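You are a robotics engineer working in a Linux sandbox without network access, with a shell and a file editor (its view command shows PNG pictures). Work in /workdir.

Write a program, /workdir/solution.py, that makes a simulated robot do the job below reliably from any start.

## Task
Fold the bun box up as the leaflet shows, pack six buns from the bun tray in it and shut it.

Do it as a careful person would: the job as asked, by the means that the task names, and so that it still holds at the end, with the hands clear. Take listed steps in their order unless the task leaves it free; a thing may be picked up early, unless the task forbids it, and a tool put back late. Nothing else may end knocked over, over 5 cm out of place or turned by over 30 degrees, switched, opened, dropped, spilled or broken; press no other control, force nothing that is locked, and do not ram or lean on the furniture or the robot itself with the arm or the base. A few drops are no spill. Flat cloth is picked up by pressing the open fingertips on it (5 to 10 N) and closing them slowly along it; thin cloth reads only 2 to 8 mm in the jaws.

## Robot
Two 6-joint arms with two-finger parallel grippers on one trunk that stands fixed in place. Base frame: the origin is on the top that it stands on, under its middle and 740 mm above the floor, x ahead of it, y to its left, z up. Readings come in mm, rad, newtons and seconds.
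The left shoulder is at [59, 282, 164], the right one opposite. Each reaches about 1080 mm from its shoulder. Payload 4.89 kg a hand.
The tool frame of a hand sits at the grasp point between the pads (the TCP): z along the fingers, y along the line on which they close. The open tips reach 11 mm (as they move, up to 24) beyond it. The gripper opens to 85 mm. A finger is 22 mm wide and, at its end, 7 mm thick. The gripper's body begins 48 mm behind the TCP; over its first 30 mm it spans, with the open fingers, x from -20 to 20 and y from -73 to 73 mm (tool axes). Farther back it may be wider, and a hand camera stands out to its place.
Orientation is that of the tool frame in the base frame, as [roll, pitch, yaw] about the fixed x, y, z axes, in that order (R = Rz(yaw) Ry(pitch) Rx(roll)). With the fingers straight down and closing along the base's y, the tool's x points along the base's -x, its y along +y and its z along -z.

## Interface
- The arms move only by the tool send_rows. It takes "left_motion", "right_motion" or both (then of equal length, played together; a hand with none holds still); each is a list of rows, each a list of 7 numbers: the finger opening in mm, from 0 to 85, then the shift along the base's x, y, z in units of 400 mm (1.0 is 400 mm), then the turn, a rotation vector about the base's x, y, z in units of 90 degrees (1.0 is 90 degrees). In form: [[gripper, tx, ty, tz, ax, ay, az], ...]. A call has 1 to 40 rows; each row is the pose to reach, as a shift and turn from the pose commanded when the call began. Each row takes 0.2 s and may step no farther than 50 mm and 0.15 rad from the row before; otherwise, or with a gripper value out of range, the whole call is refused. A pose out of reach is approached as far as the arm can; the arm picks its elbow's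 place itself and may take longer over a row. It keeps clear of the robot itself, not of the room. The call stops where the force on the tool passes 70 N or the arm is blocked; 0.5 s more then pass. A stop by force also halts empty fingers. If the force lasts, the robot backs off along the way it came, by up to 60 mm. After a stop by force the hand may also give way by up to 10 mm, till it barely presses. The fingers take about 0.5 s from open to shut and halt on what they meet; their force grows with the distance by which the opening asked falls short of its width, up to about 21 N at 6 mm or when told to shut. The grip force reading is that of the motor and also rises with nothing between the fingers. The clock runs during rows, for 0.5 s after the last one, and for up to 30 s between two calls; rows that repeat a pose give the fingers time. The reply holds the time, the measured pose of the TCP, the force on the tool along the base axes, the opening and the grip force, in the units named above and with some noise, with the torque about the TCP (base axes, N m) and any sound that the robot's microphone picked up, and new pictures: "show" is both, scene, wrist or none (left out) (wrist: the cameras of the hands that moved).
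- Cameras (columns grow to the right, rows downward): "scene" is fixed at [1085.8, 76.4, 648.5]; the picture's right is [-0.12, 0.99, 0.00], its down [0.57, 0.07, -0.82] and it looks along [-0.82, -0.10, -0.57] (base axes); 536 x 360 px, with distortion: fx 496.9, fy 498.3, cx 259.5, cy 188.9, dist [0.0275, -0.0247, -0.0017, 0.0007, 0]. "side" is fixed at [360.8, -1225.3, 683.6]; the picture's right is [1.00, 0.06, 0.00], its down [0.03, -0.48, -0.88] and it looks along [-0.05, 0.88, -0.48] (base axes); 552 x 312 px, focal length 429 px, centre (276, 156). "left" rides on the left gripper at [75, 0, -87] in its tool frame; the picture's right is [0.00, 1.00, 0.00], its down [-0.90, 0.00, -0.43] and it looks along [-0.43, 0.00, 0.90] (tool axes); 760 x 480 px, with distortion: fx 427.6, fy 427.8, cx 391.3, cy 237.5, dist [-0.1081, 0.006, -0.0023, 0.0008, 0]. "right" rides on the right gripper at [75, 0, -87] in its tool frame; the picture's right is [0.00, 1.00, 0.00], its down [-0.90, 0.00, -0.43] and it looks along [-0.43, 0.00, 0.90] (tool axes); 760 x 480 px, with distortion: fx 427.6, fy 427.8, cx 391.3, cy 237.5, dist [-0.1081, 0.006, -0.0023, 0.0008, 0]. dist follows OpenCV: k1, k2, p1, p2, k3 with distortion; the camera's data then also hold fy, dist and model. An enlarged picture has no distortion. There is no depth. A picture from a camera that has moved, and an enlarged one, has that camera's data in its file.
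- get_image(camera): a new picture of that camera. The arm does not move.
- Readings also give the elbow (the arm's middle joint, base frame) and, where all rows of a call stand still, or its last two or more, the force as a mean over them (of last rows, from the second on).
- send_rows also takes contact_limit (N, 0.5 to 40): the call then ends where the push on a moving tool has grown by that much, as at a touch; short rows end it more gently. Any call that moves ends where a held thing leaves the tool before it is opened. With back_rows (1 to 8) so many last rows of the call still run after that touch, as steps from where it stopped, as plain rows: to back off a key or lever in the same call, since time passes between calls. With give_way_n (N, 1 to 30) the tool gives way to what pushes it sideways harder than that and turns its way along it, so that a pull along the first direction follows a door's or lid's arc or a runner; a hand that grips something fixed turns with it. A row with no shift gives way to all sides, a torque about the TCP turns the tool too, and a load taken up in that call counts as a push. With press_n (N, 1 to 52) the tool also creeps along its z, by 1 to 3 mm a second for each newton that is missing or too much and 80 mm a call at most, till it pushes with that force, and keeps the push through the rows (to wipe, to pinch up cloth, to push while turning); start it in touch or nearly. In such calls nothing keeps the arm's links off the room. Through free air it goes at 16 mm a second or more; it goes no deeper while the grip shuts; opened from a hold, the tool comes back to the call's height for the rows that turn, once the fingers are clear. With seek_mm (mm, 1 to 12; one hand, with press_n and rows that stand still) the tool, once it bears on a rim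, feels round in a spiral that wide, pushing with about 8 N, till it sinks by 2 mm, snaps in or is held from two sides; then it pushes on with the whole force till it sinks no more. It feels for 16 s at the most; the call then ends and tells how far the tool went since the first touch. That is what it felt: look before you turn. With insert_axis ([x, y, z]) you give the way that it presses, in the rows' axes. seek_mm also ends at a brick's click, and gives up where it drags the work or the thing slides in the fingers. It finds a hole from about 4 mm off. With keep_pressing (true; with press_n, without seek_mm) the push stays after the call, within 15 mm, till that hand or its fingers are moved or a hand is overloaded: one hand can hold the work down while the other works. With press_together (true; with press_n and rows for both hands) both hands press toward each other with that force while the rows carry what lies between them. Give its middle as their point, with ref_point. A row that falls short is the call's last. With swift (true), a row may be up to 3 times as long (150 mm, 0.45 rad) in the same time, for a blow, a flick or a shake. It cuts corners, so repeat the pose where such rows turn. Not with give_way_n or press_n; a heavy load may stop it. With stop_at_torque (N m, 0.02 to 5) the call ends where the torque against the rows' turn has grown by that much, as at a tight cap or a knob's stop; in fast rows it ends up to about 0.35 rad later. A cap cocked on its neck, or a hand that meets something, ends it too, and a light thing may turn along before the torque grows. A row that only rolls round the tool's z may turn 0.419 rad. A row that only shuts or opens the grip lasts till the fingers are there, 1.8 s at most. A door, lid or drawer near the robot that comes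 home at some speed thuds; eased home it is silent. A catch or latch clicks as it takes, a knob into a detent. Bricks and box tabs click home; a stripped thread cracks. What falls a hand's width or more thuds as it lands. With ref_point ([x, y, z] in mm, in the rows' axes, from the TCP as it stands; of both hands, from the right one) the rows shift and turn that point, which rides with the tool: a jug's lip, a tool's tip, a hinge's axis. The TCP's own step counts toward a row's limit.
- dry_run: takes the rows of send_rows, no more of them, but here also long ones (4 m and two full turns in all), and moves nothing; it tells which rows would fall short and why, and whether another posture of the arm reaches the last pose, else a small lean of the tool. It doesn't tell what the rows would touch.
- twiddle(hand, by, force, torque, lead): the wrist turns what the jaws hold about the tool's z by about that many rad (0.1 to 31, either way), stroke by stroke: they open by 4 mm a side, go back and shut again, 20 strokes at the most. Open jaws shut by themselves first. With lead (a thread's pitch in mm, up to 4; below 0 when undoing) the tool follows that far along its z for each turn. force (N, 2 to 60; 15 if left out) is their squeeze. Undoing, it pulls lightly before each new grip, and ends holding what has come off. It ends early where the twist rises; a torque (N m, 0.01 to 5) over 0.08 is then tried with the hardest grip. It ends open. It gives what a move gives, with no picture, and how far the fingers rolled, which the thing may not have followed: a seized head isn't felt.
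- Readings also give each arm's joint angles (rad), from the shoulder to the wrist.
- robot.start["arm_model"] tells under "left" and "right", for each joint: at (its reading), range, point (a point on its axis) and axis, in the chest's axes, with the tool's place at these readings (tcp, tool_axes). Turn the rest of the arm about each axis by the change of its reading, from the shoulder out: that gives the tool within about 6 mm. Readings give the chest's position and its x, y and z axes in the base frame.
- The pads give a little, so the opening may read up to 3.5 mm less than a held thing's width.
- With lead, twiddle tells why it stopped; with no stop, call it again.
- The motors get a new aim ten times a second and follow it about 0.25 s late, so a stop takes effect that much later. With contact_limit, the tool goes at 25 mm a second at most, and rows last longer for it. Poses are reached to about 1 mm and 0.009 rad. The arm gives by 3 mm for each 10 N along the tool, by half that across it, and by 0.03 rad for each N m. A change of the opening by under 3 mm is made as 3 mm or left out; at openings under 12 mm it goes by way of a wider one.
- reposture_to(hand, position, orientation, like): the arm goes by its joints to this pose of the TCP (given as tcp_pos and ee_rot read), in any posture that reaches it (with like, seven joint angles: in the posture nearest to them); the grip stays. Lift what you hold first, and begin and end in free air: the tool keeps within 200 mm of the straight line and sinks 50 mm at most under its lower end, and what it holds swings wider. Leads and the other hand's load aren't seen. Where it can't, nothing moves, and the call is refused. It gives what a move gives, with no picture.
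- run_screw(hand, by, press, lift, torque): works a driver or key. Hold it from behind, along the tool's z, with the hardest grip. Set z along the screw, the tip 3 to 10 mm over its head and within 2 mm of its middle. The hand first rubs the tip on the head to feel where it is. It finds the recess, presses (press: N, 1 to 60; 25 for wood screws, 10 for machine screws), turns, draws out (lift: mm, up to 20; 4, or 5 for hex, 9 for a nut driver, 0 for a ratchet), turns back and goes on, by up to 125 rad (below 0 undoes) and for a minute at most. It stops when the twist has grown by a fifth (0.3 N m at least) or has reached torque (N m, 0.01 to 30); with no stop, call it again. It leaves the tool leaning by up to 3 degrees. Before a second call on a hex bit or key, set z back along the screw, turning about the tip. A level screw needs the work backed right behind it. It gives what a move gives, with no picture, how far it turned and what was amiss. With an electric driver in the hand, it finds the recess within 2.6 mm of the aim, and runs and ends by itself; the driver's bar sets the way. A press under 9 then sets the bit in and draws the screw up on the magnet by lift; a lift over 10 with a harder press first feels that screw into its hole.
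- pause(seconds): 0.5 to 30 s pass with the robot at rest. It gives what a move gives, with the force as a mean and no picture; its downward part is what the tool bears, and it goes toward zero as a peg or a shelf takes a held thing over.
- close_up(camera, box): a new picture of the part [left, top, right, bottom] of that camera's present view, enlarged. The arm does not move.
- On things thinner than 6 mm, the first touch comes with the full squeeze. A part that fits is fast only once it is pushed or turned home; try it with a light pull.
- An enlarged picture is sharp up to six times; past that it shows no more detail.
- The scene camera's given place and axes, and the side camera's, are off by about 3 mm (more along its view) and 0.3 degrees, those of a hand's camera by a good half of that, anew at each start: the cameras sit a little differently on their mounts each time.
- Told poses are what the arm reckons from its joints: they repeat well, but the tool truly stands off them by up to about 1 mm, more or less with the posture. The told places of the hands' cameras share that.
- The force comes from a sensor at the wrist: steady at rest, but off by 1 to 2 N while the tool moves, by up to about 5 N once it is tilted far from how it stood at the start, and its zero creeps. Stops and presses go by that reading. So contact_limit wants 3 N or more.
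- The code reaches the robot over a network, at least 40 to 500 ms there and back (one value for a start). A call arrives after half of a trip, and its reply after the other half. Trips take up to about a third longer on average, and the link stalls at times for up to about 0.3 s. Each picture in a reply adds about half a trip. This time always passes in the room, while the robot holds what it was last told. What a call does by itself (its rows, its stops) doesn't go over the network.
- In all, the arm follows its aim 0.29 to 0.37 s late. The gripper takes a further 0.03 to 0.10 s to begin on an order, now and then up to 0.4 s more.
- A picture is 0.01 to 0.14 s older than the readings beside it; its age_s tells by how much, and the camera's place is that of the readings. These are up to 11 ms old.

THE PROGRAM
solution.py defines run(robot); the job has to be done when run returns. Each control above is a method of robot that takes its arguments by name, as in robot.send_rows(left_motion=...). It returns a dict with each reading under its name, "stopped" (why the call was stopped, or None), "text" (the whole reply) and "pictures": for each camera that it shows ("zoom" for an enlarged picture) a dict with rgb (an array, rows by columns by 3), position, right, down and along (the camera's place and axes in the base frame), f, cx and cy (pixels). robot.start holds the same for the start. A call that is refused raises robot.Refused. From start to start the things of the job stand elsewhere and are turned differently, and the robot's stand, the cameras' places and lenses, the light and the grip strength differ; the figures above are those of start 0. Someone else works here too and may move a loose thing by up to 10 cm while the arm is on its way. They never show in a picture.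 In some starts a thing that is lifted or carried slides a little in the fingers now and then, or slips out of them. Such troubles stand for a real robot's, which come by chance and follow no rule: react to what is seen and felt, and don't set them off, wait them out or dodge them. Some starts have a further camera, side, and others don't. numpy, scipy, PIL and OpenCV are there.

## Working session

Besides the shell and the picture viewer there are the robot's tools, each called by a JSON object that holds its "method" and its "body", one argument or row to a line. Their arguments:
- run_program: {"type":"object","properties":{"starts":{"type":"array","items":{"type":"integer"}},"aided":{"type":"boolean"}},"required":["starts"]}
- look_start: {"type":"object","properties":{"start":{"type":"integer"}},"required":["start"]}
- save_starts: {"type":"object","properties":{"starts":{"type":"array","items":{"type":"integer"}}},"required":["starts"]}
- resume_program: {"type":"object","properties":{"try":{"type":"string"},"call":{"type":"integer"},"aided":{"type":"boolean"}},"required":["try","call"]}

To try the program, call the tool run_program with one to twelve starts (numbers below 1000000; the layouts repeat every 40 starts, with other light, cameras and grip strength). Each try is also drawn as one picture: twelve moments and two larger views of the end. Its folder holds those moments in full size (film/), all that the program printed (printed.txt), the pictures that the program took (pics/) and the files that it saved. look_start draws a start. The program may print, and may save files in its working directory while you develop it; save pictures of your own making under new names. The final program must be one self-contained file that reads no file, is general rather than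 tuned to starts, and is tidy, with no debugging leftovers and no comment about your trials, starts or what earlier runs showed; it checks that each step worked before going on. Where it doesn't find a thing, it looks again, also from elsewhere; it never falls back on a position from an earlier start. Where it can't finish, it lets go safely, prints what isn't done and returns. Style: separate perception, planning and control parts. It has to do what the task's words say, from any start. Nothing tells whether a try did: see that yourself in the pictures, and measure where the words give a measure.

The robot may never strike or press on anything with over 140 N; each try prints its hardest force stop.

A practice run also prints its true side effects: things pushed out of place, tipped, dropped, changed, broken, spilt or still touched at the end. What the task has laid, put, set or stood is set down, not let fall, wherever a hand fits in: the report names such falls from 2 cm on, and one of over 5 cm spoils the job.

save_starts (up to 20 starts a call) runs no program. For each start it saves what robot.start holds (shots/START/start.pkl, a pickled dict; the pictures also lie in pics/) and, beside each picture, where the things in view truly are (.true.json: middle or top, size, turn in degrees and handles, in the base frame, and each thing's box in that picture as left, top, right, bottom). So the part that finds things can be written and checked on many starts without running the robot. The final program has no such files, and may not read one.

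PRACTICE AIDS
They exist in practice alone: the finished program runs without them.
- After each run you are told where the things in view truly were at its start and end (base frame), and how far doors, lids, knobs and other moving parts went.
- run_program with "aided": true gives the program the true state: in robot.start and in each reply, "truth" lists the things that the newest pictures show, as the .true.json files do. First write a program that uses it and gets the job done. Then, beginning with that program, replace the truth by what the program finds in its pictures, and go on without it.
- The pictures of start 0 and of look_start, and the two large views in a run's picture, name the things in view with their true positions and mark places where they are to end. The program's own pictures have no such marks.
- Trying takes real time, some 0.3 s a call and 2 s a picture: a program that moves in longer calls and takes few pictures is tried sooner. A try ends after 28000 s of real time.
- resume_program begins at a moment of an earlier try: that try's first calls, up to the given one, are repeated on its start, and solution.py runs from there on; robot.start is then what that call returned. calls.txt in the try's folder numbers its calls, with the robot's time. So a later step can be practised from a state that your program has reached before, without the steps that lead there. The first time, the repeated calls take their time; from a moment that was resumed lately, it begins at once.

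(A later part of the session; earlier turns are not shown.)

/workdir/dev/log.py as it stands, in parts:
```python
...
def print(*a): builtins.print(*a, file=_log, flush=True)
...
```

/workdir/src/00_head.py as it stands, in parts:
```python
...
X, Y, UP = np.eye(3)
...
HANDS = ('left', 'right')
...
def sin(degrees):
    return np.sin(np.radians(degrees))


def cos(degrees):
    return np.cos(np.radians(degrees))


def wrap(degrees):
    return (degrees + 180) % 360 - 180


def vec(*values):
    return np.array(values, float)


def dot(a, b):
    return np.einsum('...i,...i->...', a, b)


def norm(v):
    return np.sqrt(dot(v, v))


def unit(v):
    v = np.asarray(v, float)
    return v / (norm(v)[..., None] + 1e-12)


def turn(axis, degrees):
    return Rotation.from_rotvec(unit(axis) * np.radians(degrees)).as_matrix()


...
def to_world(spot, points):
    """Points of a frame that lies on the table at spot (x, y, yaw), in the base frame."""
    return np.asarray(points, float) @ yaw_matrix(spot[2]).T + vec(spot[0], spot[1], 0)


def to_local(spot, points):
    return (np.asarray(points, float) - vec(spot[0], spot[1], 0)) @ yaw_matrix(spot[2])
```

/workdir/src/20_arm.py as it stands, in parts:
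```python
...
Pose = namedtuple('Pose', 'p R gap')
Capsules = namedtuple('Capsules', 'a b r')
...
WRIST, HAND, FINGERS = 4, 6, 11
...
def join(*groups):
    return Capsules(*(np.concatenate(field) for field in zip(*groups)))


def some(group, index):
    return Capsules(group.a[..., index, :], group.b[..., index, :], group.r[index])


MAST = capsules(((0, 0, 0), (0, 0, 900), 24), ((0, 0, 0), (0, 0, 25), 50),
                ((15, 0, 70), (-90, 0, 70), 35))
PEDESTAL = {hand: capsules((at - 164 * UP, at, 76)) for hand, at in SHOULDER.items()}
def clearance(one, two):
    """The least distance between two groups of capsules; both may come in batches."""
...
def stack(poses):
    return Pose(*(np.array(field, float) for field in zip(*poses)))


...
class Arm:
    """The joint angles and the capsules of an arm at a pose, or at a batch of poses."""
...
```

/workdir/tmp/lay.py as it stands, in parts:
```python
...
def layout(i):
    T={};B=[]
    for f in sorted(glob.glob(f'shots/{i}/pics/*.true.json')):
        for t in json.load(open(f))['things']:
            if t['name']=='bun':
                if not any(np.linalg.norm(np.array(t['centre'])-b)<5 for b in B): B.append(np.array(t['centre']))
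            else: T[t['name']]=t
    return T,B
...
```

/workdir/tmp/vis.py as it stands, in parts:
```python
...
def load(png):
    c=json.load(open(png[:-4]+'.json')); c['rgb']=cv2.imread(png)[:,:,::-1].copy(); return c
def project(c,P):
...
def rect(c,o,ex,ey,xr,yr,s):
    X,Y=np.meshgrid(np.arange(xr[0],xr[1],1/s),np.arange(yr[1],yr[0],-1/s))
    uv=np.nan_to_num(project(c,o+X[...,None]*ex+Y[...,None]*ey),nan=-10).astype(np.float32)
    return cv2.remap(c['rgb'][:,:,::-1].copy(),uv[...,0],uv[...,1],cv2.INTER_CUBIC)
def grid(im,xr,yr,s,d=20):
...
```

View /workdir/tmp/a.png

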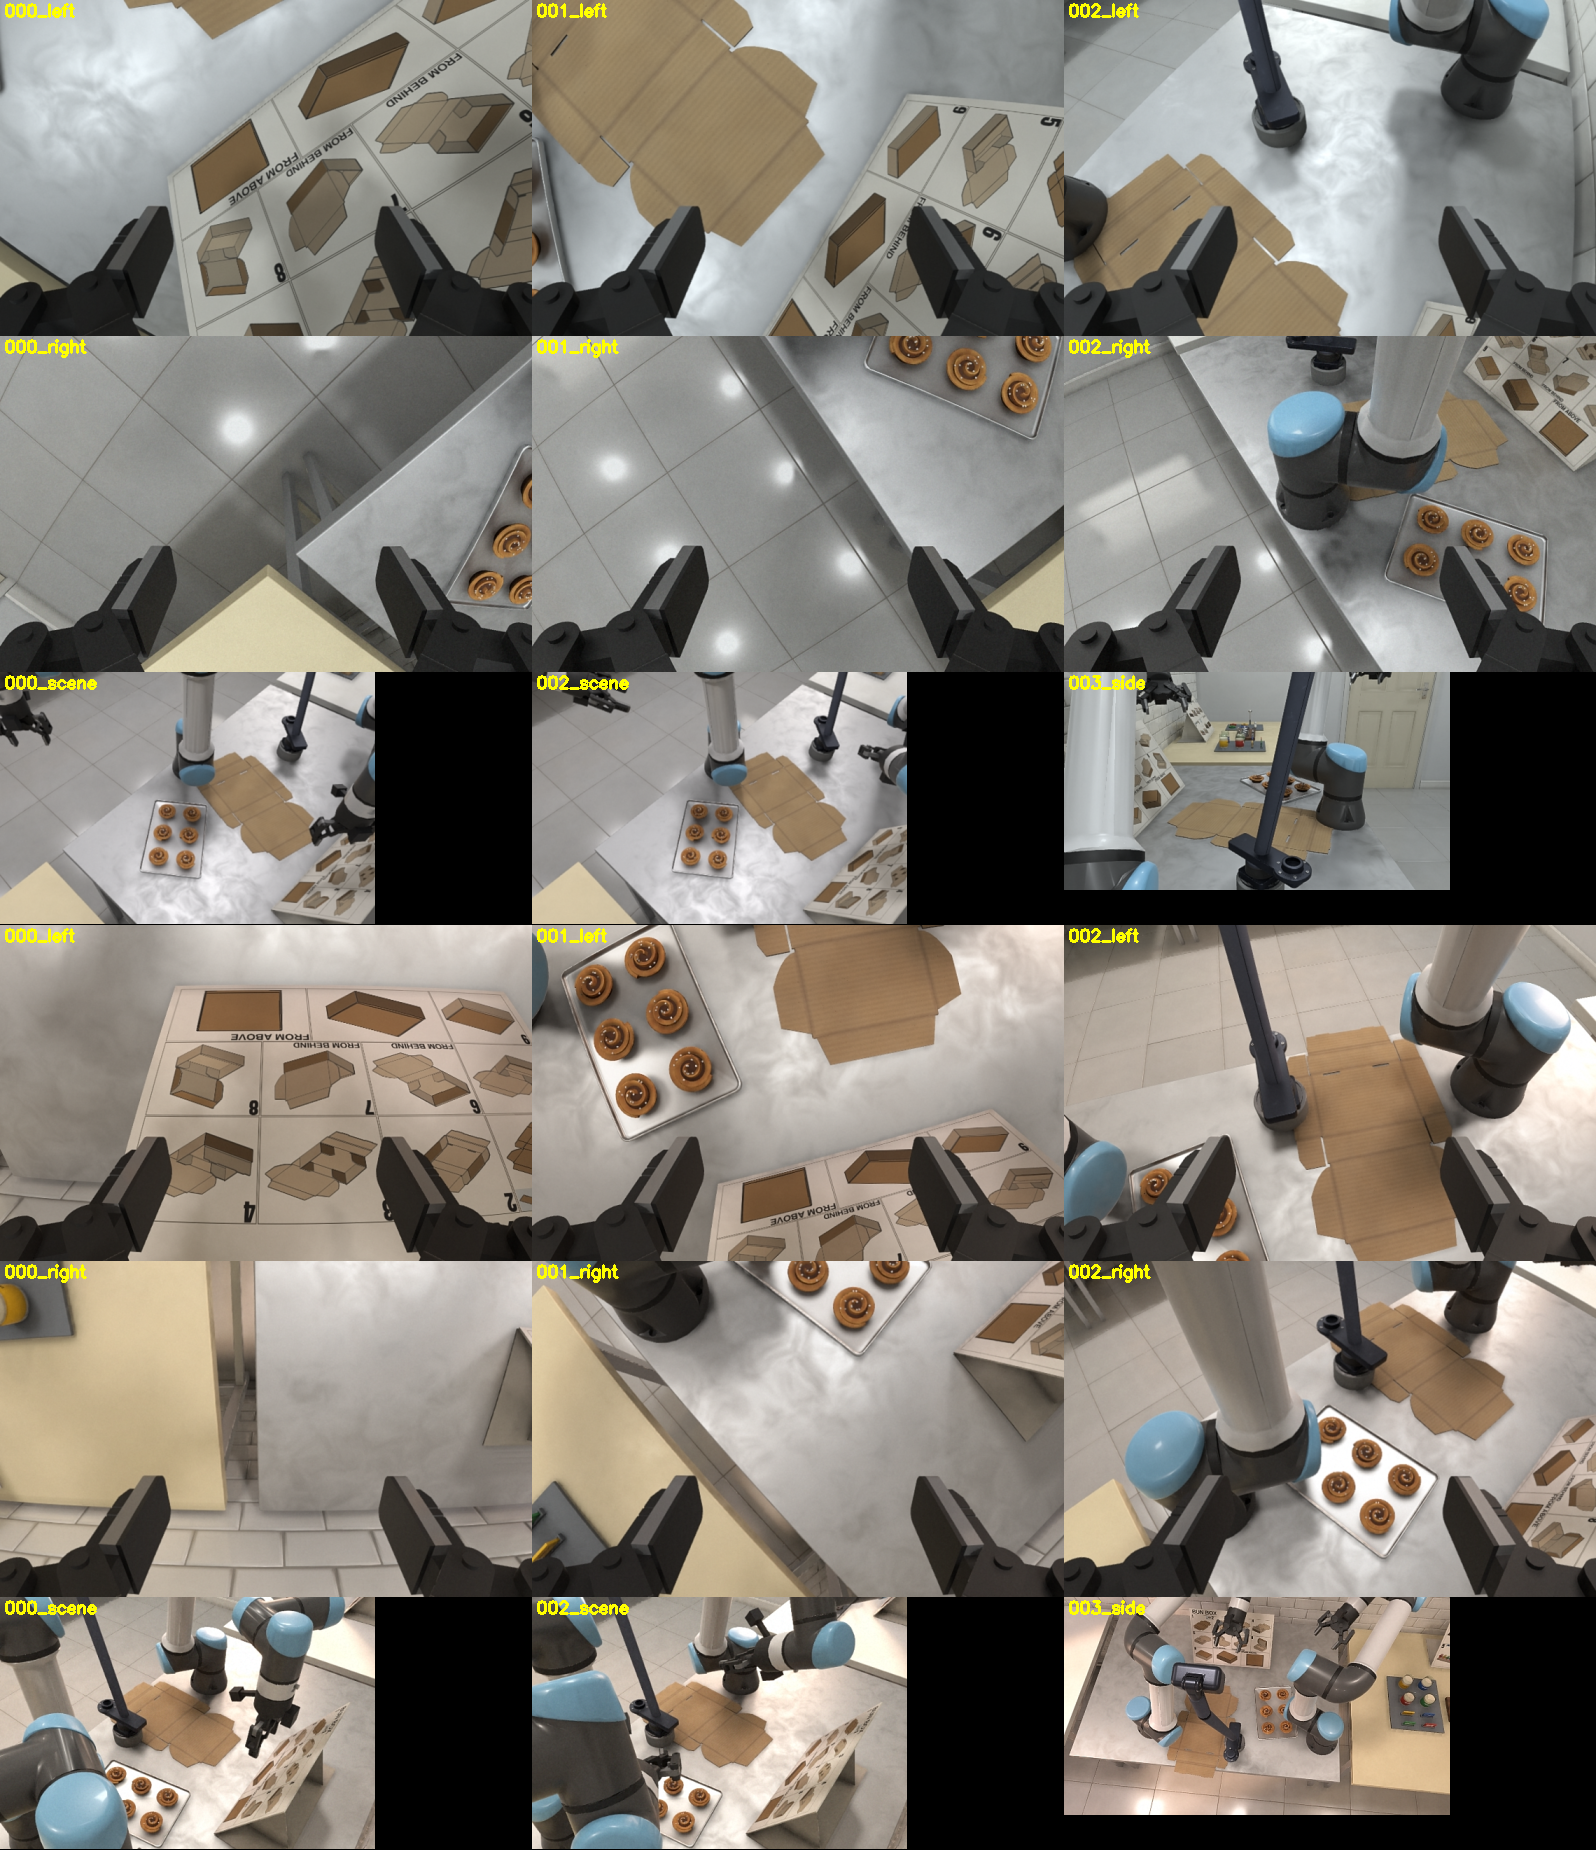

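```bash
cd /workdir && cat > tmp/l1.py <<'E'
import sys;sys.path.insert(0,'tmp')
from vis import *
d='runs/043_start77/pics/'
def ray(c,u,v):
    K=np.array([[c['f'],0,c['cx']],[0,c.get('fy',c['f']),c['cy']],[0,0,1]])
    x,y=cv2.undistortPoints(np.array([[[u,v]]],float),K,np.array(c.get('dist') or [0.]*5))[0,0]
    return np.array(c['position']),np.array(c['right'])*x+np.array(c['down'])*y+np.array(c['along'])
def onz(c,u,v,z=0):
    o,r=ray(c,u,v);return o+r*(z-o[2])/r[2]
L=load(d+'000_left.png');R=load(d+'001_right.png');S=load(d+'002_scene.png')
a=onz(L,251,89);b=onz(L,724,93);print(a,b,onz(R,603,131),np.linalg.norm(a-b))
o,r=ray(S,490,159);t=(a[1]-o[1])/r[1];print(o+r*t,o+r*(b[1]-o[1])/r[1])
ims=[]
for tilt in(20,25,30):
    ey=np.array([np.sin(np.radians(tilt)),0,np.cos(np.radians(tilt))]);ex=(a-b)/np.linalg.norm(a-b)
    ims.append(grid(rect(L,(a+b)/2,ex,ey,(-220,220),(-20,400),1.2),(-220,220),(-20,400),1.2,40))
ims2=[]
for c in(load(d+'003_side.png'),S,load(d+'001_left.png')):
    tilt=25;ey=np.array([np.sin(np.radians(tilt)),0,np.cos(np.radians(tilt))])
    ims2.append(grid(rect(c,(a+b)/2,ex,ey,(-220,220),(-20,400),1.2),(-220,220),(-20,400),1.2,40))
cv2.imwrite('tmp/a.png',np.vstack([np.hstack(ims),np.hstack(ims2)]))
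E
python3 tmp/l1.py
```

```text
[ 440.99987121 -138.60611701    0.        ] [436.80234968 293.34264334   0.        ] [ 444.11903161 -132.78047054    0.        ] 431.9691548696912
[ 614.22921124 -138.60611701  552.0817215 ] [580.22107659 293.34264334 217.96671137]
```

View /workdir/tmp/a.png

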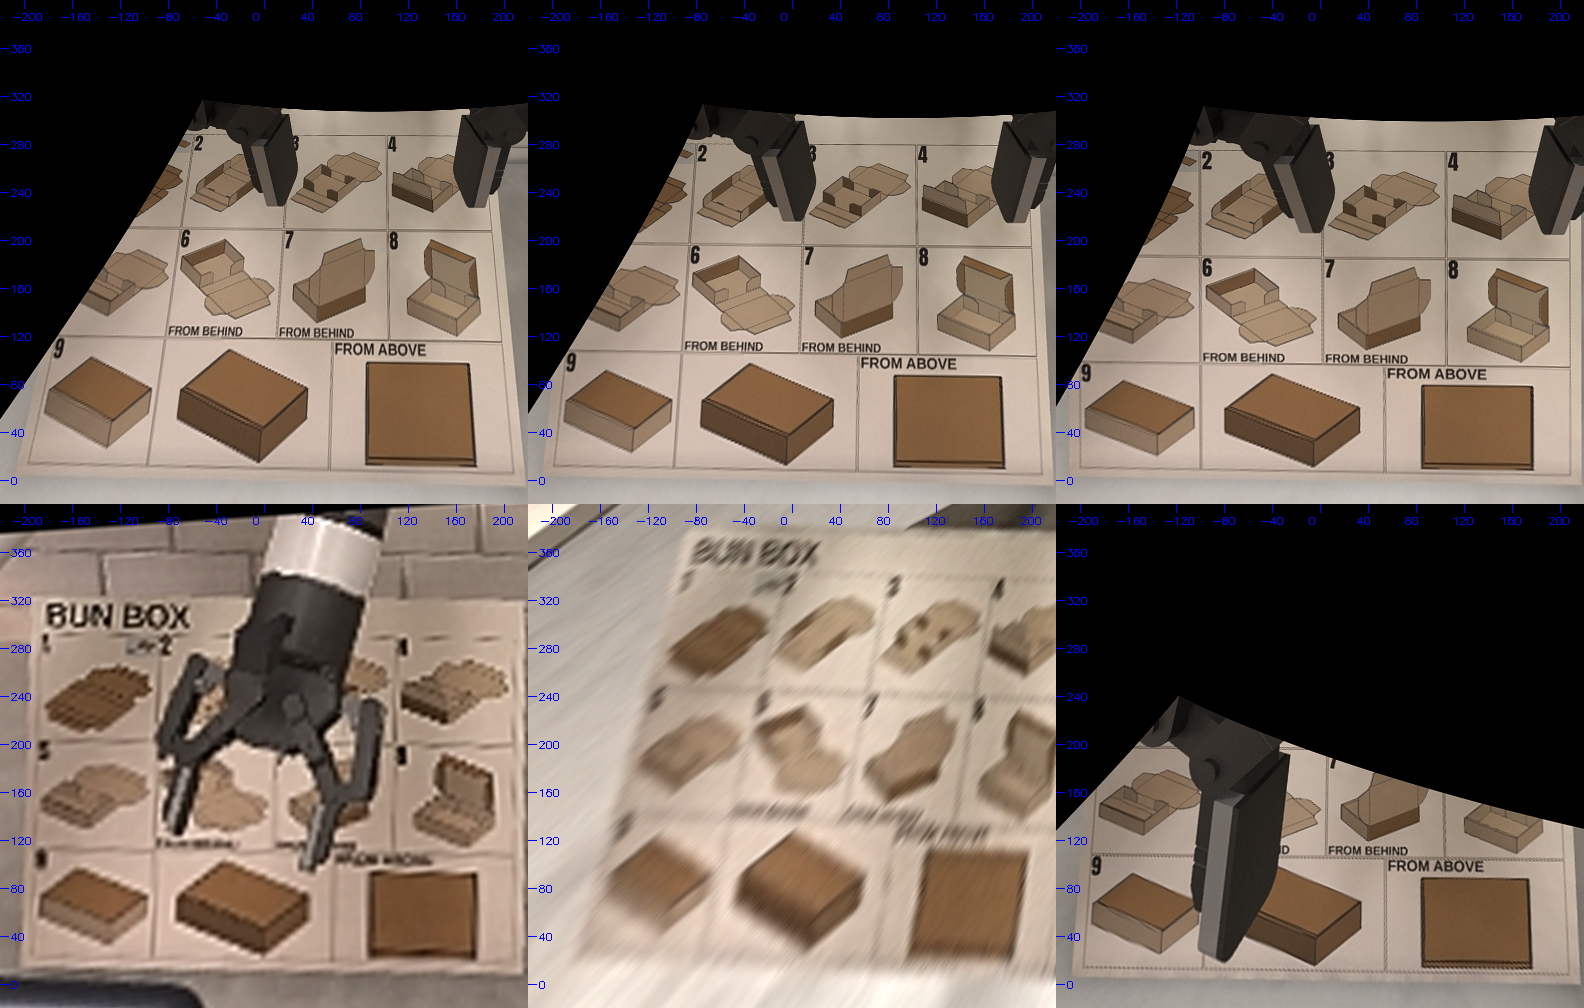

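```bash
cd /workdir
cat > tmp/c1.py <<'E'
import sys;sys.path.insert(0,'tmp')
from vis import *
from lay import layout
import glob
for d in sorted(glob.glob('runs/043_start*')):
    n=int(d.split('start')[1]);T,B=layout(n%40);b=T['bun box'];a=np.radians(b['yaw']);R=np.array([[np.cos(a),-np.sin(a),0],[np.sin(a),np.cos(a),0],[0,0,1]])
    out=[]
    for f in('002_left','002_right','000_scene'):
        c=load(f'{d}/pics/{f}.png');L=np.log(cv2.GaussianBlur(c['rgb'].astype(np.float32),(0,0),1)+6)
        W=np.dstack([L[...,0]-L[...,1],L[...,1]-L[...,2]])
        def s(P):
            uv=project(c,P);ok=np.isfinite(uv).all(1)&(uv>0).all(1)&(uv<np.array(W.shape[1::-1])-1).all(1)
            uv=uv[ok].astype(int);return np.median(W[uv[:,1],uv[:,0]],0) if len(uv) else np.zeros(2)
        g=np.array([(x,y,0) for x in range(-90,90,15) for y in range(-100,200,15)])@R.T+b['centre']
        bb=np.array([q+[18*np.cos(t),18*np.sin(t),4] for q in B for t in np.arange(0,6.2,.5)])
        br=L.mean(2)>np.log(70);w=W.sum(2)
        cast=np.median(W[br&(w<np.percentile(w[br],50))&(w>np.percentile(w[br],15))],0)
        out.append(f"cast{np.round(cast,2)} card{np.round(s(g)-cast,2)} bun{np.round(s(bb)-cast,2)}")
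    print(n,' | '.join(out))
E
python3 tmp/c1.py; python3 -c "
import pickle
D=pickle.load(open('/workdir/runs/043_start40/survey.pkl','rb'))
print(D[1].keys()); print({k:v for k,v in D[1]['pictures']['left'].items() if k!='rgb'}); print(D[0]['pictures'].keys(), D[3].keys(), D[1]['text'])"
```

```text
40 cast[-0.01  0.02] card[0.18 0.24] bun[0.34 0.42] | cast[0.   0.05] card[0.17 0.23] bun[0.32 0.42] | cast[-0.01  0.04] card[0.17 0.23] bun[0.33 0.44]
41 cast[0.03 0.04] card[0.17 0.27] bun[0.36 0.48] | cast[0.07 0.09] card[0.15 0.27] bun[0.34 0.46] | cast[0.03 0.07] card[0.15 0.27] bun[0.35 0.47]
42 cast[ 0.01 -0.  ] card[0.17 0.27] bun[0.38 0.49] | cast[ 0.02 -0.  ] card[0.16 0.27] bun[0.02 0.02] | cast[0.02 0.01] card[0.16 0.26] bun[0.32 0.38]
43 cast[ 0.05 -0.01] card[0.16 0.26] bun[0.33 0.37] | cast[ 0.04 -0.  ] card[0.16 0.26] bun[0.03 0.03] | cast[ 0.01 -0.01] card[0.16 0.25] bun[0.33 0.39]
44 cast[-0.02  0.01] card[0.16 0.28] bun[0.32 0.41] | cast[-0.06 -0.02] card[0.17 0.27] bun[0.24 0.25] | cast[-0.01  0.02] card[0.16 0.28] bun[0.33 0.44]
45 cast[0.03 0.05] card[0.18 0.27] bun[0.35 0.46] | cast[0.03 0.06] card[0.17 0.26] bun[0.34 0.46] | cast[0.03 0.05] card[0.17 0.26] bun[0.34 0.45]
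57 cast[0.06 0.06] card[0.16 0.27] bun[0.01 0.02] | cast[0.03 0.06] card[0.15 0.26] bun[0.08 0.08] | cast[0.03 0.04] card[0.15 0.27] bun[0.31 0.36]
58 cast[0.01 0.01] card[0.17 0.25] bun[0.36 0.39] | cast[ 0.01 -0.01] card[0.17 0.24] bun[-0.01  0.01] | cast[ 0.01 -0.02] card[0.15 0.25] bun[0.34 0.43]
62 cast[-0.02 -0.02] card[0.02 0.03] bun[0.31 0.37] | cast[0.01 0.01] card[0.17 0.26] bun[-0.01 -0.01] | cast[0.15 0.1 ] card[0.15 0.25] bun[0.34 0.41]
65 cast[-0.04 -0.01] card[0.16 0.26] bun[0.04 0.01] | cast[-0.01  0.01] card[0. 0.] bun[0.36 0.47] | cast[ 0.01 -0.  ] card[0.16 0.26] bun[0.35 0.45]
76 cast[0.01 0.04] card[0.18 0.29] bun[0.02 0.04] | cast[0.   0.03] card[0.17 0.26] bun[ 0.01 -0.  ] | cast[-0.01  0.05] card[0.18 0.27] bun[0.19 0.16]
77 cast[0.05 0.05] card[0.19 0.25] bun[0.08 0.06] | cast[0.04 0.03] card[0.19 0.25] bun[0.34 0.38] | cast[0.05 0.06] card[0.2  0.26] bun[0.27 0.25]
dict_keys(['stopped', 'text', 'clock', 'left_tcp_pos', 'left_ee_rot', 'left_force', 'left_ft_torque', 'left_finger_gap', 'left_finger_force', 'left_joint angles', 'left_elbow', 'right_tcp_pos', 'right_ee_rot', 'right_force', 'right_ft_torque', 'right_finger_gap', 'right_finger_force', 'right_joint angles', 'right_elbow', "left joints allow a turn about the tool's z of", "right joints allow a turn about the tool's z of", 'chest position', 'chest axes', 'pictures'])
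{'position': array([584.9, 259.7, 403.3]), 'right': array([-2.857e-01,  9.583e-01, -4.000e-04]), 'down': array([ 0.9583,  0.2857, -0.0117]), 'along': array([-0.0111, -0.0037, -0.9999]), 'f': 427.6, 'cx': 391.3, 'cy': 237.5, 'fy': 427.8, 'dist': array([-0.1081,  0.006 , -0.0023,  0.0008,  0.    ]), 'model': 'radial', 'age_s': 0.047}
dict_keys(['scene', 'right', 'left', 'side']) dict_keys(['stopped', 'text', 'taken', 'pictures']) clock: 3.1
left_tcp_pos: [612.4, 267.8, 292.0]
left_ee_rot: [-3.142, -0.455, -2.854]
left_force: [-1.1, 0.2, -0.4]
left_ft_torque: [-0.01, -0.12, 0.04]
left_finger_gap: 85.3
left_finger_force: 0.0
left_joint angles: [-0.019, 0.41, 0.0, 1.164, 1.134, 1.452, 0.243]
left_elbow: [230.0, 416.0, 553.9]
right_tcp_pos: [525.5, -263.8, 290.4]
right_ee_rot: [-3.141, -0.451, 2.812]
right_force: [0.5, -0.5, -0.8]
right_ft_torque: [0.08, 0.11, -0.04]
right_finger_gap: 85.3
right_finger_force: 0.0
right_joint angles: [-0.021, 0.192, 0.0, 1.459, 1.218, 1.438, 0.279]
right_elbow: [141.1, -415.1, 581.0]
left joints allow a turn about the tool's z of: [3.316, -2.793]
right joints allow a turn about the tool's z of: [2.793, -3.316]
chest position: [-0.1, 0.1, 164.1]
chest axes: [[1.0, 0.0001, 0.0], [-0.0001, 1.0, 0.0], [0.0, 0.0, 1.0]]
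```

```bash
cd /workdir && cat > src/10_box.py <<'E'
# ---------------------------------------------------------------- model: the things of the job

# The box frame lies under the middle of the box's floor, with y toward the lid. A panel turns up
# about the line that lies `hinge` along `out` in the flat blank.
Panel = namedtuple('Panel', 'parent out hinge outline')

CARD = 3
SIDES = {'left': -1, 'right': 1}
ENDS = {'front': -1, 'back': 1}


def symmetric(*half):
    return np.array(half + tuple((-x, y) for x, y in half[::-1]), float)


def blank_panels():
    panels = {
        'floor': Panel(None, Y, 0, symmetric((99, -74), (99, 74))),
        'front': Panel('floor', -Y, 74, symmetric((99, -125), (99, -74))),
        'rim': Panel('front', -Y, 125, symmetric((96, -132), (96, -125))),
        'inner': Panel('rim', -Y, 132, symmetric((96, -179.5), (96, -132))),
        'back': Panel('floor', Y, 74, symmetric((99, 74), (99, 124.5))),
        'lid': Panel('back', Y, 124.5, symmetric((95.5, 124.5), (95.5, 263))),
        'flap': Panel('lid', Y, 263, symmetric((90, 263), (80, 305))),
    }
    for side, sx in SIDES.items():
        panels[f'{side} wall'] = Panel('floor', sx * X, 99, vec(sx, 1) * vec(
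            (99, -71), (150.5, -71), (150.5, 71), (99, 71)))
        panels[f'{side} wing'] = Panel('lid', sx * X, 95, vec(sx, 1) * vec(
            (95, 131), (120, 145), (139, 179), (139, 240), (95, 257)))
        for end, sy in ENDS.items():
            panels[f'{side} {end} ear'] = Panel(f'{side} wall', sy * Y, 71, vec(sx, sy) * vec(
                (102, 71), (149, 71), (149, 115), (135, 129), (102, 129)))
    return panels


PANELS = blank_panels()


def panel_frames(folds):
    """For each panel, the turn and shift that take it from the flat blank to its place."""
    frames = {}
    for name, (parent, out, hinge, _) in PANELS.items():
        R, t = frames.get(parent, (np.eye(3), np.zeros(3)))
        if folds.get(name):
            own, pivot = turn(np.cross(out, UP), folds[name]), out * hinge + UP * CARD / 2
            R, t = R @ own, t + R @ (pivot - own @ pivot)
        frames[name] = R, t
    return frames


def on_panel(frame, points, level=CARD / 2):
    R, t = frame
    return np.asarray(points) @ R[:, :2].T + level * R[:, 2] + t


def along_outline(outline, step):
    """Points along a polygon, and its direction at each."""
    points, ways = [], []
    for a, b in zip(outline, np.roll(outline, -1, 0)):
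        count = max(1, round(norm(b - a) / step))
        points += [a + (b - a) * (i + 0.5) / count for i in range(count)]
        ways += [unit(b - a)] * count
    return np.array(points), np.array(ways)
E
cat > src/30_view.py <<'E'
# ---------------------------------------------------------------- perception

CARD_TINT = vec(0.17, 0.26)  # log(red / green) and log(green / blue) of the card; a bun has twice that


class View:
    """A picture without distortion. `brown` is 0 on grey things, 1 on card and about 2 on a bun."""

    def __init__(self, picture, blockers, error):
        self.origin = vec(*picture['position'])
        self.axes = np.column_stack([picture[key] for key in ('right', 'down', 'along')])
        self.focal = vec(picture['f'], picture.get('fy', picture['f']))
        self.centre = vec(picture['cx'], picture['cy'])
        self.blockers, self.error = blockers, error
        rgb = np.float32(picture['rgb'])
        if picture.get('dist') is not None:
            K = np.diag([*self.focal, 1])
            K[:2, 2] = self.centre
            rgb = cv2.undistort(rgb, K, vec(*picture['dist']))
        self.size = vec(*rgb.shape[1::-1])
        logs = np.log(cv2.GaussianBlur(rgb, (0, 0), 0.7) + 6)
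        self.light = logs.mean(2)
        tint = logs[..., :2] - logs[..., 1:]
        lit = tint[self.light > np.log(70)]
        low, high = np.percentile(lit.sum(1), (10, 35))
        tint -= np.median(lit[(lit.sum(1) >= low) & (lit.sum(1) <= high)], 0)
        self.brown = np.float32(np.minimum(tint.sum(2) / CARD_TINT.sum(),
                                           tint[..., 0] / CARD_TINT[0] + 0.4))

    def project(self, points, mount=np.zeros(6)):
        """Pixels of points; mount shifts and turns the camera in its own axes."""
        p = (points - self.origin) @ self.axes - mount[:3]
        p = p - np.cross(np.radians(mount[3:]), p)
        return p[..., :2] / np.maximum(p[..., 2:], 10) * self.focal + self.centre

    def frames(self, pixels):
        return ((pixels > 3) & (pixels < self.size - 4)).all(-1)

    def sees(self, points):
        """Which points are in the picture and not hidden by the robot."""
        seen = self.frames(self.project(points)) & ((points - self.origin) @ self.axes[:, 2] > 30)
        ends = points[seen][:, None]
        rays = Capsules(ends * 0 + self.origin, ends, vec(0))
        seen[seen] = clearance(rays, self.blockers) > 4
        return seen

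    def from_above(self, image, height, step):
        """An image as it lies on a level plane, and where it shows that plane."""
        seen = np.uint8(self.sees(table_grid(height, 10)))
        pixels = self.project(table_grid(height, step))
        seen = cv2.resize(cv2.erode(seen, None), pixels.shape[1::-1]) > 0
        return sample(image, pixels), seen & self.frames(pixels)


TABLE_LOW, TABLE_HIGH = vec(-500, -800), vec(900, 800)


def table_grid(height, step):
    """Points over the robot's surroundings, indexed by x and y."""
    x, y = np.meshgrid(*(np.arange(low + step / 2, high, step)
                         for low, high in zip(TABLE_LOW, TABLE_HIGH)), indexing='ij')
    return np.stack([x, y, 0 * x + height], -1)


def sample(image, pixels):
    pixels = np.float32(np.clip(pixels, -9, 9999))
    return cv2.remap(image, pixels[..., 0], pixels[..., 1], cv2.INTER_LINEAR,
                     borderMode=cv2.BORDER_REPLICATE)


def box_solids(spot, folds):
    """The corners of each panel."""
    return [to_world(spot, np.vstack([on_panel(frame, PANELS[name].outline, level)
                                      for level in (0, CARD)]))
            for name, frame in panel_frames(folds).items()]


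def filled(shape, clouds):
    mask = np.zeros(shape, np.uint8)
    for cloud in clouds:
        hull = cv2.convexHull(np.int32(np.clip(cloud, -5000, 5000) * 8))
        cv2.fillConvexPoly(mask, hull, 1, shift=3)
    return mask


def search_box(views, folds, near=(200, 0), yaws=range(0, 360, 5)):
    """The spot at which the box's shape covers the card in the views best."""
    step, half = 5, 90
    maps = []
    for view in views:
        brown, seen = view.from_above(view.brown, CARD, step)
        maps.append(np.float32(np.clip(1 - 2.5 * abs(brown - 1), -1, 1) * seen))
    best = (-np.inf, None)
    for yaw in yaws:
        solids, score = box_solids((*near, yaw), folds), 0
        for view, card in zip(views, maps):
            eye = view.origin
            shadows = [eye + (s - eye) * (eye[2] - CARD) / np.maximum(eye[2] - s[:, 2:], 40)
                       for s in solids]
            inside = filled((2 * half + 1,) * 2, [(s[:, 1::-1] - near[::-1]) / step + half
                                                  for s in shadows])
            pattern = 2 * np.float32(inside) - cv2.dilate(inside, np.ones((11, 11)))
            score = score + cv2.filter2D(card, -1, pattern, borderType=cv2.BORDER_CONSTANT)
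        at = np.unravel_index(score.argmax(), score.shape)
        best = max(best, (score[at], (*(TABLE_LOW + (vec(*at) + 0.5) * step), yaw)))
    return vec(*best[1])


OUTLINES = {name: along_outline(panel.outline, 6) for name, panel in PANELS.items()}


def outline_points(spot, folds):
    """Points along the panels' edges: on the underside, on the top, and a little farther along."""
    parts = []
    for name, frame in panel_frames(folds).items():
        points, ways = OUTLINES[name]
        parts.append([on_panel(frame, points, 0), on_panel(frame, points, CARD),
                      on_panel(frame, points + ways, 0)])
    return to_world(spot, np.concatenate(parts, 1))


def silhouette(view, spot, folds, mount):
    """The edge points that stand against the background: level, index, pixel and outward normal."""
    points = outline_points(spot, folds)
    under, top, farther = pixels = view.project(points, mount)
    mask = filled(view.brown.shape, [view.project(s, mount) for s in box_solids(spot, folds)])
    index = np.tile(np.flatnonzero(view.sees(points[1])), 2)
    normal = unit(farther - under)[index, ::-1] * vec(1, -1)
    normal[len(index) // 2:] *= -1
    level = np.int_(dot((top - under)[index], normal) > 0)
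    at = pixels[level, index]
    if not len(at):
        return level, index, at, normal
    beside = at[:, None] + normal[:, None] * vec(2.5, 5, 8)[:, None]
    keep = (sample(mask, beside) == 0).all(1) & view.frames(beside).all(1)
    return level[keep], index[keep], at[keep], normal[keep]


def edge_offsets(view, at, normal, reach):
    """How far out along each normal the card ends, and whether it does so within reach."""
    steps = np.arange(-reach - 3, reach + 4.)
    line = at[:, None] + normal[:, None] * steps[:, None]
    brown = np.clip(sample(view.brown, line), 0, 1.2)
    inner, outer = (brown[:, :-6] + brown[:, 1:-5]) / 2, (brown[:, 5:-1] + brown[:, 6:]) / 2
    drop = (inner - outer) * (inner > 0.7) * (outer < 0.6) * view.frames(line[:, 3:-3])
    slope = brown[:, 2:-4] - brown[:, 4:-2]
    best = (drop * (1 + slope) * (1 - 0.3 * abs(steps[3:-3]) / reach)).argmax(1)
    rows = np.arange(len(at))
    window = brown[rows[:, None], best[:, None] + np.arange(1, 6)]
    share = (window - outer[rows, best, None]) / np.maximum(drop[rows, best, None], 0.1)
    return steps[best + 3] + share.sum(1) - 2.5, drop[rows, best] > 0.35


Fit = namedtuple('Fit', 'spot folds share error')


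def fit_box(views, spot, folds, loose, reaches=(24, 16, 8, 4, 3)):
    """Fits the box's silhouette to the views. `loose` tells how far each free fold may be off."""
    names, size = list(loose), 3 + len(loose)
    start = np.concatenate([spot, [folds.get(name, 0) for name in names], np.zeros(6 * len(views))])
    spread = np.concatenate([(40, 40, 15), list(loose.values())]
                            + [np.repeat((view.error, view.error / 10), 3) for view in views])
    state = start.copy()

    def shape(values):
        return values[:3], {**folds, **dict(zip(names, values[3:]))}

    for reach in reaches:
        nudged = [outline_points(*shape(state[:size] + 0.1 * e)) for e in np.eye(size)]
        points = outline_points(*shape(state[:size]))
        slopes, misses, wanted = [np.zeros((0, len(state)))], [np.zeros(0)], 0
        for i, view in enumerate(views):
            own = slice(size + 6 * i, size + 6 * i + 6)
            level, index, at, normal = silhouette(view, *shape(state[:size]), state[own])
            if not len(at):
                continue
            offset, found = edge_offsets(view, at, normal, reach)
            moved = [view.project(p[level, index], state[own]) for p in nudged]
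            moved += [view.project(points[level, index], state[own] + 0.1 * e) for e in np.eye(6)]
            slope = np.zeros((len(at), len(state)))
            slope[:, np.r_[:size, own]] = dot(np.array(moved) - at, normal).T / 0.1
            slopes.append(slope[found])
            misses.append(offset[found])
            wanted += len(at)
        slope, miss = np.vstack(slopes), np.concatenate(misses)
        change = np.zeros(len(state))
        for scale in (reach, reach / 2, reach / 4, reach / 4):
            weight = 1 / (1 + ((miss - slope @ change) / scale) ** 2) ** 2 / reach ** 2
            doubt = np.linalg.inv(slope.T * weight @ slope + np.diag(spread ** -2.))
            change = doubt @ (slope.T * weight @ miss + (start - state) / spread ** 2)
        state += change
    share = np.sum(abs(miss - slope @ change) < 2) / (wanted + 10)
    return Fit(*shape(state[:size]), share, np.sqrt(doubt[0, 0] + doubt[1, 1] + 4 * doubt[2, 2]))
E
cat > tmp/P.py <<'E'
import sys,pickle,glob,time,json
sys.path.insert(0,'/workdir/tmp')
def src(*fs):
    for f in fs: exec(compile(open(f).read(),f,'exec'),globals())
src(*[f for f in sorted(glob.glob('/workdir/src/*.py')) if f[13]<'5'])
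np.set_printoptions(precision=1,suppress=True,linewidth=200)
from lay import layout
def pose_of(r,h): return Pose(vec(*r[h+'_tcp_pos']),Rotation.from_euler('xyz',r[h+'_ee_rot']).as_matrix(),max(0,r[h+'_finger_gap']))
def views_of(r,cams=('left','right','scene'),arms=None):
    A={h:Arm(h,pose_of(arms or r,h)).body for h in HANDS};V=[]
    for c,p in r['pictures'].items():
        if c not in cams: continue
        B=join(MAST,*PEDESTAL.values(),*[some(A[h],np.r_[:WRIST,HAND+3:13]) if h==c else A[h] for h in HANDS])
        v=View(p,B,1.5 if c in HANDS else 4);v.rgb=p['rgb'];v.name=c
        K=np.diag([*v.focal,1]);K[:2,2]=v.centre
        if p.get('dist') is not None: v.rgb=cv2.undistort(p['rgb'],K,vec(*p['dist']))
        V.append(v)
    return V
def surveys():
    for d in sorted(glob.glob('/workdir/runs/*/survey.pkl')):
        n=int(d.split('start')[1].split('/')[0]);D=pickle.load(open(d,'rb'))
        yield n,D
def overlay(v,spot,folds):
    im=v.rgb[:,:,::-1].copy()
    l,i,at,n=silhouette(v,spot,folds,np.zeros(6))
    if len(at):
        o,f=edge_offsets(v,at,n,4)
        for p,k in zip(at,f): cv2.circle(im,tuple(np.int32(p*8)),8,(0,255,0) if k else (0,0,255),-1,shift=3)
    return im
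E
cat > tmp/t1.py <<'E'
from P import *
acc=0;cnt=0
for n,D in surveys():
    t=time.time();V=views_of(D[0],('scene',))+views_of(D[1],HANDS)+views_of(D[2])
    s=search_box(V,{});t1=time.time()
    b=layout(n%40)[0]['bun box'];tr=vec(*b['centre'][:2],b['yaw'])
    H=[v for v in V if v.name!='scene']
    f=fit_box(H,s,{},{})
    e=lambda s:np.r_[s[:2]-tr[:2],wrap(s[2]-tr[2])]
    print(n,e(s),e(f.spot),round(f.share,2),round(f.error,1),round(t1-t,1),round(time.time()-t1,1),end=' | ')
    for v in V:
        g=fit_box([v],f.spot,{},{});print(v.name[0],e(g.spot),round(g.share,2),round(g.error,1),end=' ') if g.error<10 else 0
        if v.name!='scene' and g.error<5 and g.share>.6:
            x,y=np.meshgrid(np.arange(-170,170,.5),np.arange(320,-200,-.5));Pw=to_world(g.spot,np.dstack([x,y,0*x+1.5]))
            seen=cv2.resize(np.uint8(v.sees(Pw[::8,::8])),x.shape[::-1])
            w=seen/np.linalg.norm(Pw-v.origin,axis=2)**4
            acc=acc+sample(v.brown,v.project(Pw))*w;cnt=cnt+w
    print()
im=np.uint8(np.clip(acc/(cnt+1e-20),0,1.2)*200);im=cv2.cvtColor(cv2.resize(im,None,fx=1.5,fy=1.5),cv2.COLOR_GRAY2BGR)
for p in PANELS.values(): cv2.polylines(im,[np.int32((p.outline*[1,-1]+[170,320])*3*8)],True,(0,0,255),1,cv2.LINE_AA,3)
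cv2.imwrite('/workdir/tmp/a.png',im);np.save('/workdir/tmp/avg.npy',acc/(cnt+1e-20))
E
python3 tmp/t1.py
```

```text
40 [ 4.5 -4.5  2. ] [-3.3 -2.1 -0.1] 0.85 1.9 3.4 0.1 | r [-3.6 -3.7  0.2] 0.79 3.1 r [-4.   2.  -0.1] 0.86 3.2 l [-3.1 -4.1 -0.3] 0.78 3.6 
41 [-2.5 -2.5 -2. ] [-0.3 -4.2 -0.1] 0.93 1.9 4.3 0.1 | r [ 0.9 -2.7 -0.5] 0.77 3.4 r [-1.3 -4.  -0.2] 0.92 3.3 l [-0.5 -5.4 -0.1] 0.91 3.6 
42 [-0.5 -3.5 -2. ] [-1.  -1.2  0.5] 0.79 1.7 4.3 0.1 | s [-0.1  7.6  0.5] 0.96 9.1 r [-0.5 -0.8  0.7] 0.59 2.8 l [ 3.2 -3.   0.5] 0.78 3.9 s [-0.2  7.4  0.5] 0.96 9.1 r [-3.1 -1.8  0.1] 0.86 3.4 l [0.2 1.3 1. ] 0.9 4.5 
43 [6.5 1.5 1. ] [-0.1 -0.4 -0.4] 0.84 1.8 3.9 0.1 | r [-0.6 -0.4 -0.5] 0.76 3.1 r [-1.3  2.4 -0.4] 0.86 3.2 l [ 1.7 -2.4 -0.2] 0.72 3.5 
44 [ 4.5 -3.5 -1. ] [ 0.2 -2.1  0.3] 0.89 2.0 3.8 0.1 | r [-0.6 -0.1  0.3] 0.88 3.0 l [ 1.5 -4.9  0.3] 0.87 3.7 
45 [-0.5 -4.5 -1. ] [-2.1 -5.1 -0.2] 0.88 1.9 4.3 0.1 | r [ 1.4 -4.3 -0.4] 0.65 4.2 l [-5.9 -3.9 -0.7] 0.79 6.5 r [-0.2 -3.6 -0.1] 0.86 3.1 l [-7.  -5.2 -0.4] 0.87 3.6 
57 [ 3.5 -2.5  2. ] [-1.2 -1.3  0.4] 0.86 1.9 4.2 0.2 | r [-0.9 -1.1  0.4] 0.67 2.8 r [-4.  -0.7  0.2] 0.91 3.3 l [ 1.  -2.8  0.5] 0.94 3.8 
58 [0.5 4.5 2. ] [ 0.3  0.6 -0.1] 0.87 1.9 4.0 0.1 | s [-3.3  6.5  0.4] 0.95 9.2 r [ 0.3  2.3 -0.2] 0.75 2.8 s [-3.4  6.6  0.4] 0.95 9.2 r [1.5 0.4 0. ] 0.83 3.5 l [-0.1 -3.1  0.1] 0.91 3.7 
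62 [-3.5 -1.5 -1. ] [-2.6  0.2 -0.3] 0.87 2.0 3.4 0.1 | r [-1.7  0.4 -0.3] 0.86 2.8 r [-3.9  1.3  0. ] 0.84 4.2 l [-3.8 -0.1 -0.5] 0.76 5.4 
65 [-5.5 -0.5 -2. ] [-3.2 -1.1 -0.4] 0.89 1.9 4.1 0.1 | l [-3.3  0.1 -0.6] 0.71 3.1 r [-1.8  0.7 -0.4] 0.89 4.6 l [-4.3 -2.4 -0.4] 0.86 3.2 
76 [ 0.5 -3.5  3. ] [ 1.8 -0.5  0.5] 0.89 1.8 3.6 0.1 | r [ 2.3 -0.4  0.5] 0.79 2.8 r [ 0.3 -0.2  0.4] 0.91 3.3 l [ 3.1 -1.8  0.6] 0.87 3.5 
77 [ 4.5 -1.5 -2. ] [ 0.7 -1.8 -0. ] 0.93 2.0 3.4 0.1 | l [ 1.   1.  -0.9] 0.87 3.4 r [ 2.9 -3.   0.2] 0.9 4.1 l [-0.8 -1.5  0.1] 0.9 3.3 
```

View /workdir/tmp/a.png

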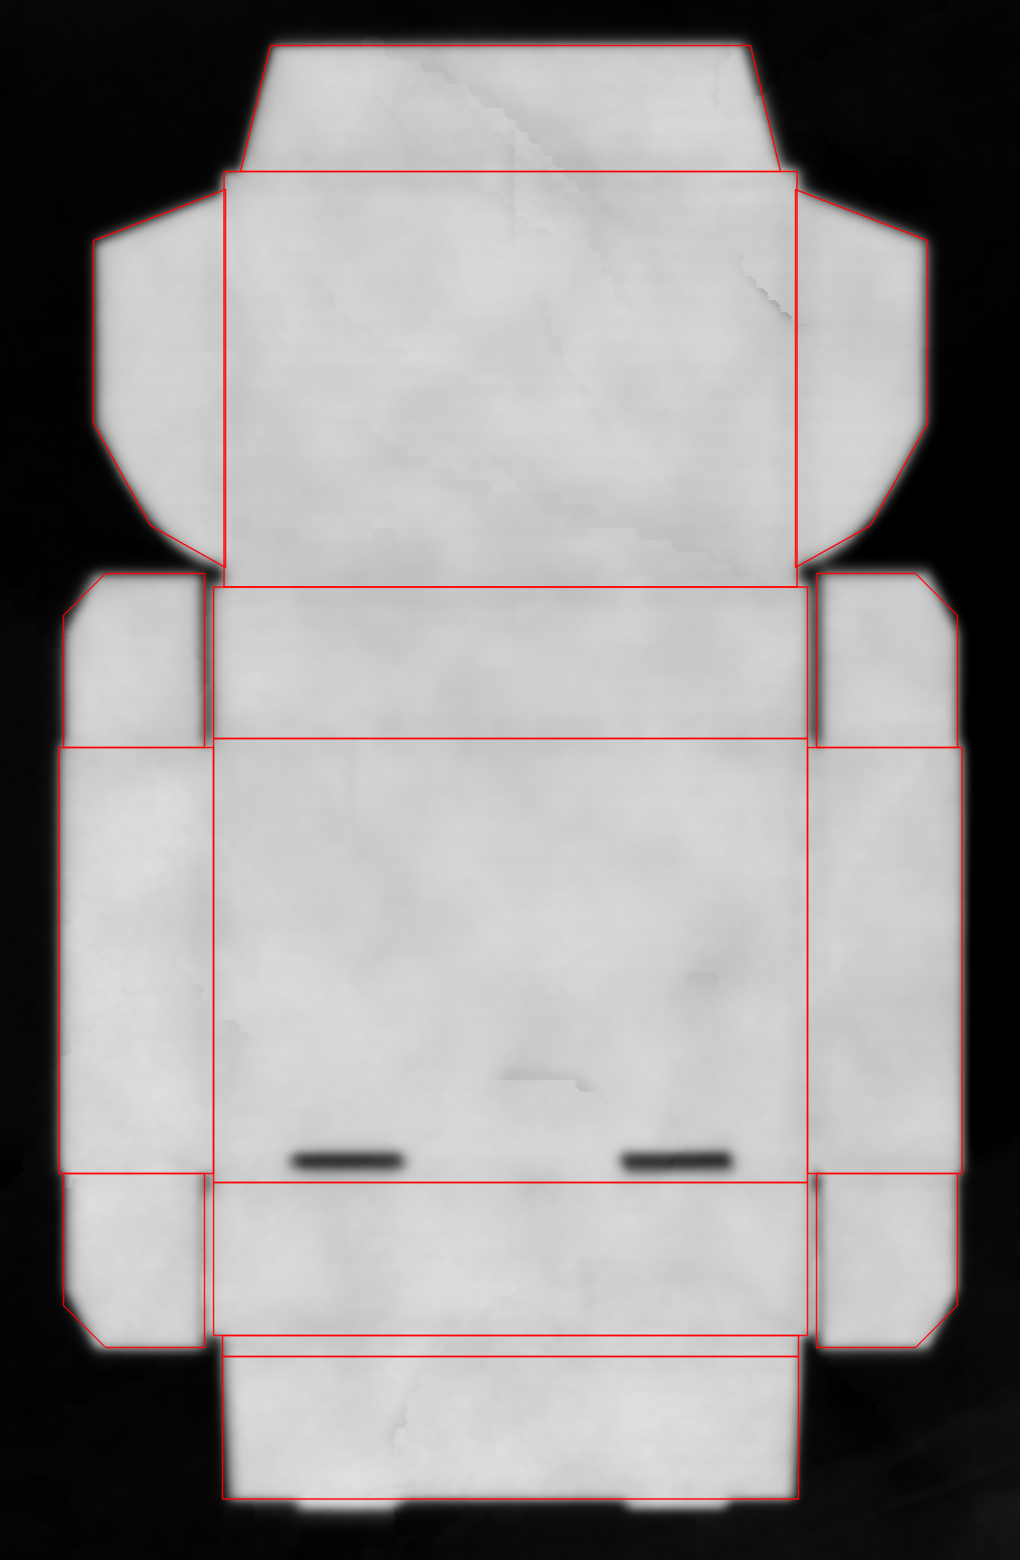

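```bash
cd /workdir && cat > tmp/t2.py <<'E'
from P import *
A=np.load('/workdir/tmp/avg.npy')
def cross(p,q):
    t=np.linspace(0,1,201)[:,None];P=vec(*p)+t*(vec(*q)-vec(*p))
    v=sample(np.float32(A),np.c_[(P[:,0]+170)*2,(320-P[:,1])*2][None])[0];m=(v.max()+v.min())/2
    i=np.flatnonzero(np.diff(v>m));return [P[k].round(1) for k in i]
for p,q in [((0,295),(0,315)),((0,-170),(0,-190)),((55,-170),(55,-195)),((55,-58),(55,-78)),((140,0),(160,0)),((-140,0),(-160,0)),((140,100),(160,100)),((120,120),(120,136)),((120,-120),(120,-138)),((130,210),(150,210)),((-130,210),(-150,210)),((85,-170),(105,-170)),((85,-140),(105,-140)),((70,300),(95,300)),((80,270),(100,270)),((120,240),(120,260)),((100,245),(100,262)),((120,138),(120,160)),((130,150),(130,180)),((105,131),(105,145)),((92,100),(108,100)),((20,-67),(90,-67))]:
    print(p,q,cross(p,q))
E2=[]
for n,D in surveys():
    b=layout(n%40)[0]['bun box'];tr=vec(*b['centre'][:2],b['yaw'])
    V=views_of(D[1],HANDS)+views_of(D[2],HANDS);f=fit_box(V,tr,{},{})
    E2.append(to_local(tr,[*f.spot[:2],0])[:2])
print(np.array(E2).T,np.mean(E2,0))
E
python3 tmp/t2.py; grep -h "edge found\|y0\|^rad" runs/0[23]*/log.txt | tr '\n' ';'
```

```text
(0, 295) (0, 315) [array([  0. , 305.6])]
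(0, -170) (0, -190) [array([   0. , -179.8])]
(55, -170) (55, -195) [array([  55. , -182.6])]
(55, -58) (55, -78) [array([ 55. , -63.9]), array([ 55. , -70.1])]
(140, 0) (160, 0) [array([150.9,   0. ])]
(-140, 0) (-160, 0) [array([-150.3,    0. ])]
(140, 100) (160, 100) [array([149.1, 100. ])]
(120, 120) (120, 136) [array([120. , 129.4])]
(120, -120) (120, -138) [array([ 120. , -129.5])]
(130, 210) (150, 210) [array([138.4, 210. ])]
(-130, 210) (-150, 210) [array([-138.1,  210. ])]
(85, -170) (105, -170) [array([  94.8, -170. ])]
(85, -140) (105, -140) [array([  96.7, -140. ])]
(70, 300) (95, 300) [array([ 79.4, 300. ])]
(80, 270) (100, 270) [array([ 88.8, 270. ])]
(120, 240) (120, 260) [array([120. , 247.4])]
(100, 245) (100, 262) [array([100. , 255.4])]
(120, 138) (120, 160) [array([120. , 147.6])]
(130, 150) (130, 180) [array([130. , 162.4])]
(105, 131) (105, 145) [array([105. , 135.1])]
(92, 100) (108, 100) [array([ 99., 100.]), array([104.4, 100. ])]
(20, -67) (90, -67) [array([ 36.8, -67. ]), array([ 73.6, -67. ])]
[[-3.7 -2.5 -1.3 -0.2 -1.5 -4.9 -1.5  0.2  1.5 -0.5 -0.6  1.8]
 [-1.3 -3.4  0.9 -0.3 -1.4 -2.5  0.7 -0.6  2.1 -3.3 -1.8  0.8]] [-1.1 -0.8]
   edge found 0.832950017547139 0.3999999999999986;   edge found -0.08436531453090229 -0.3000000000000007;   edge found -2.5690514409619127 -2.8000000000000007;y0 2.5690514409618856;   edge found -9.655217088047392 18.200000000000003;   edge found -8.948945879849962 84.5;   edge found 0.4603249681258276 0.10000000000000142;   edge found -2.0959724163390363 0.1999999999999993;   edge found -0.4449190597115919 0.1999999999999993;   edge found -9.143342794034591 3.1999999999999993;rad 181.35665720596543;   edge found 0.1063904874744594 0.3999999999999986;   edge found -1.7461304225374161 0.3000000000000007;rad 188.7538695774626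;rad 189.83023777982504;   edge found 0.013609729822880584 0.3999999999999986;rad 194.80901035276565;
```

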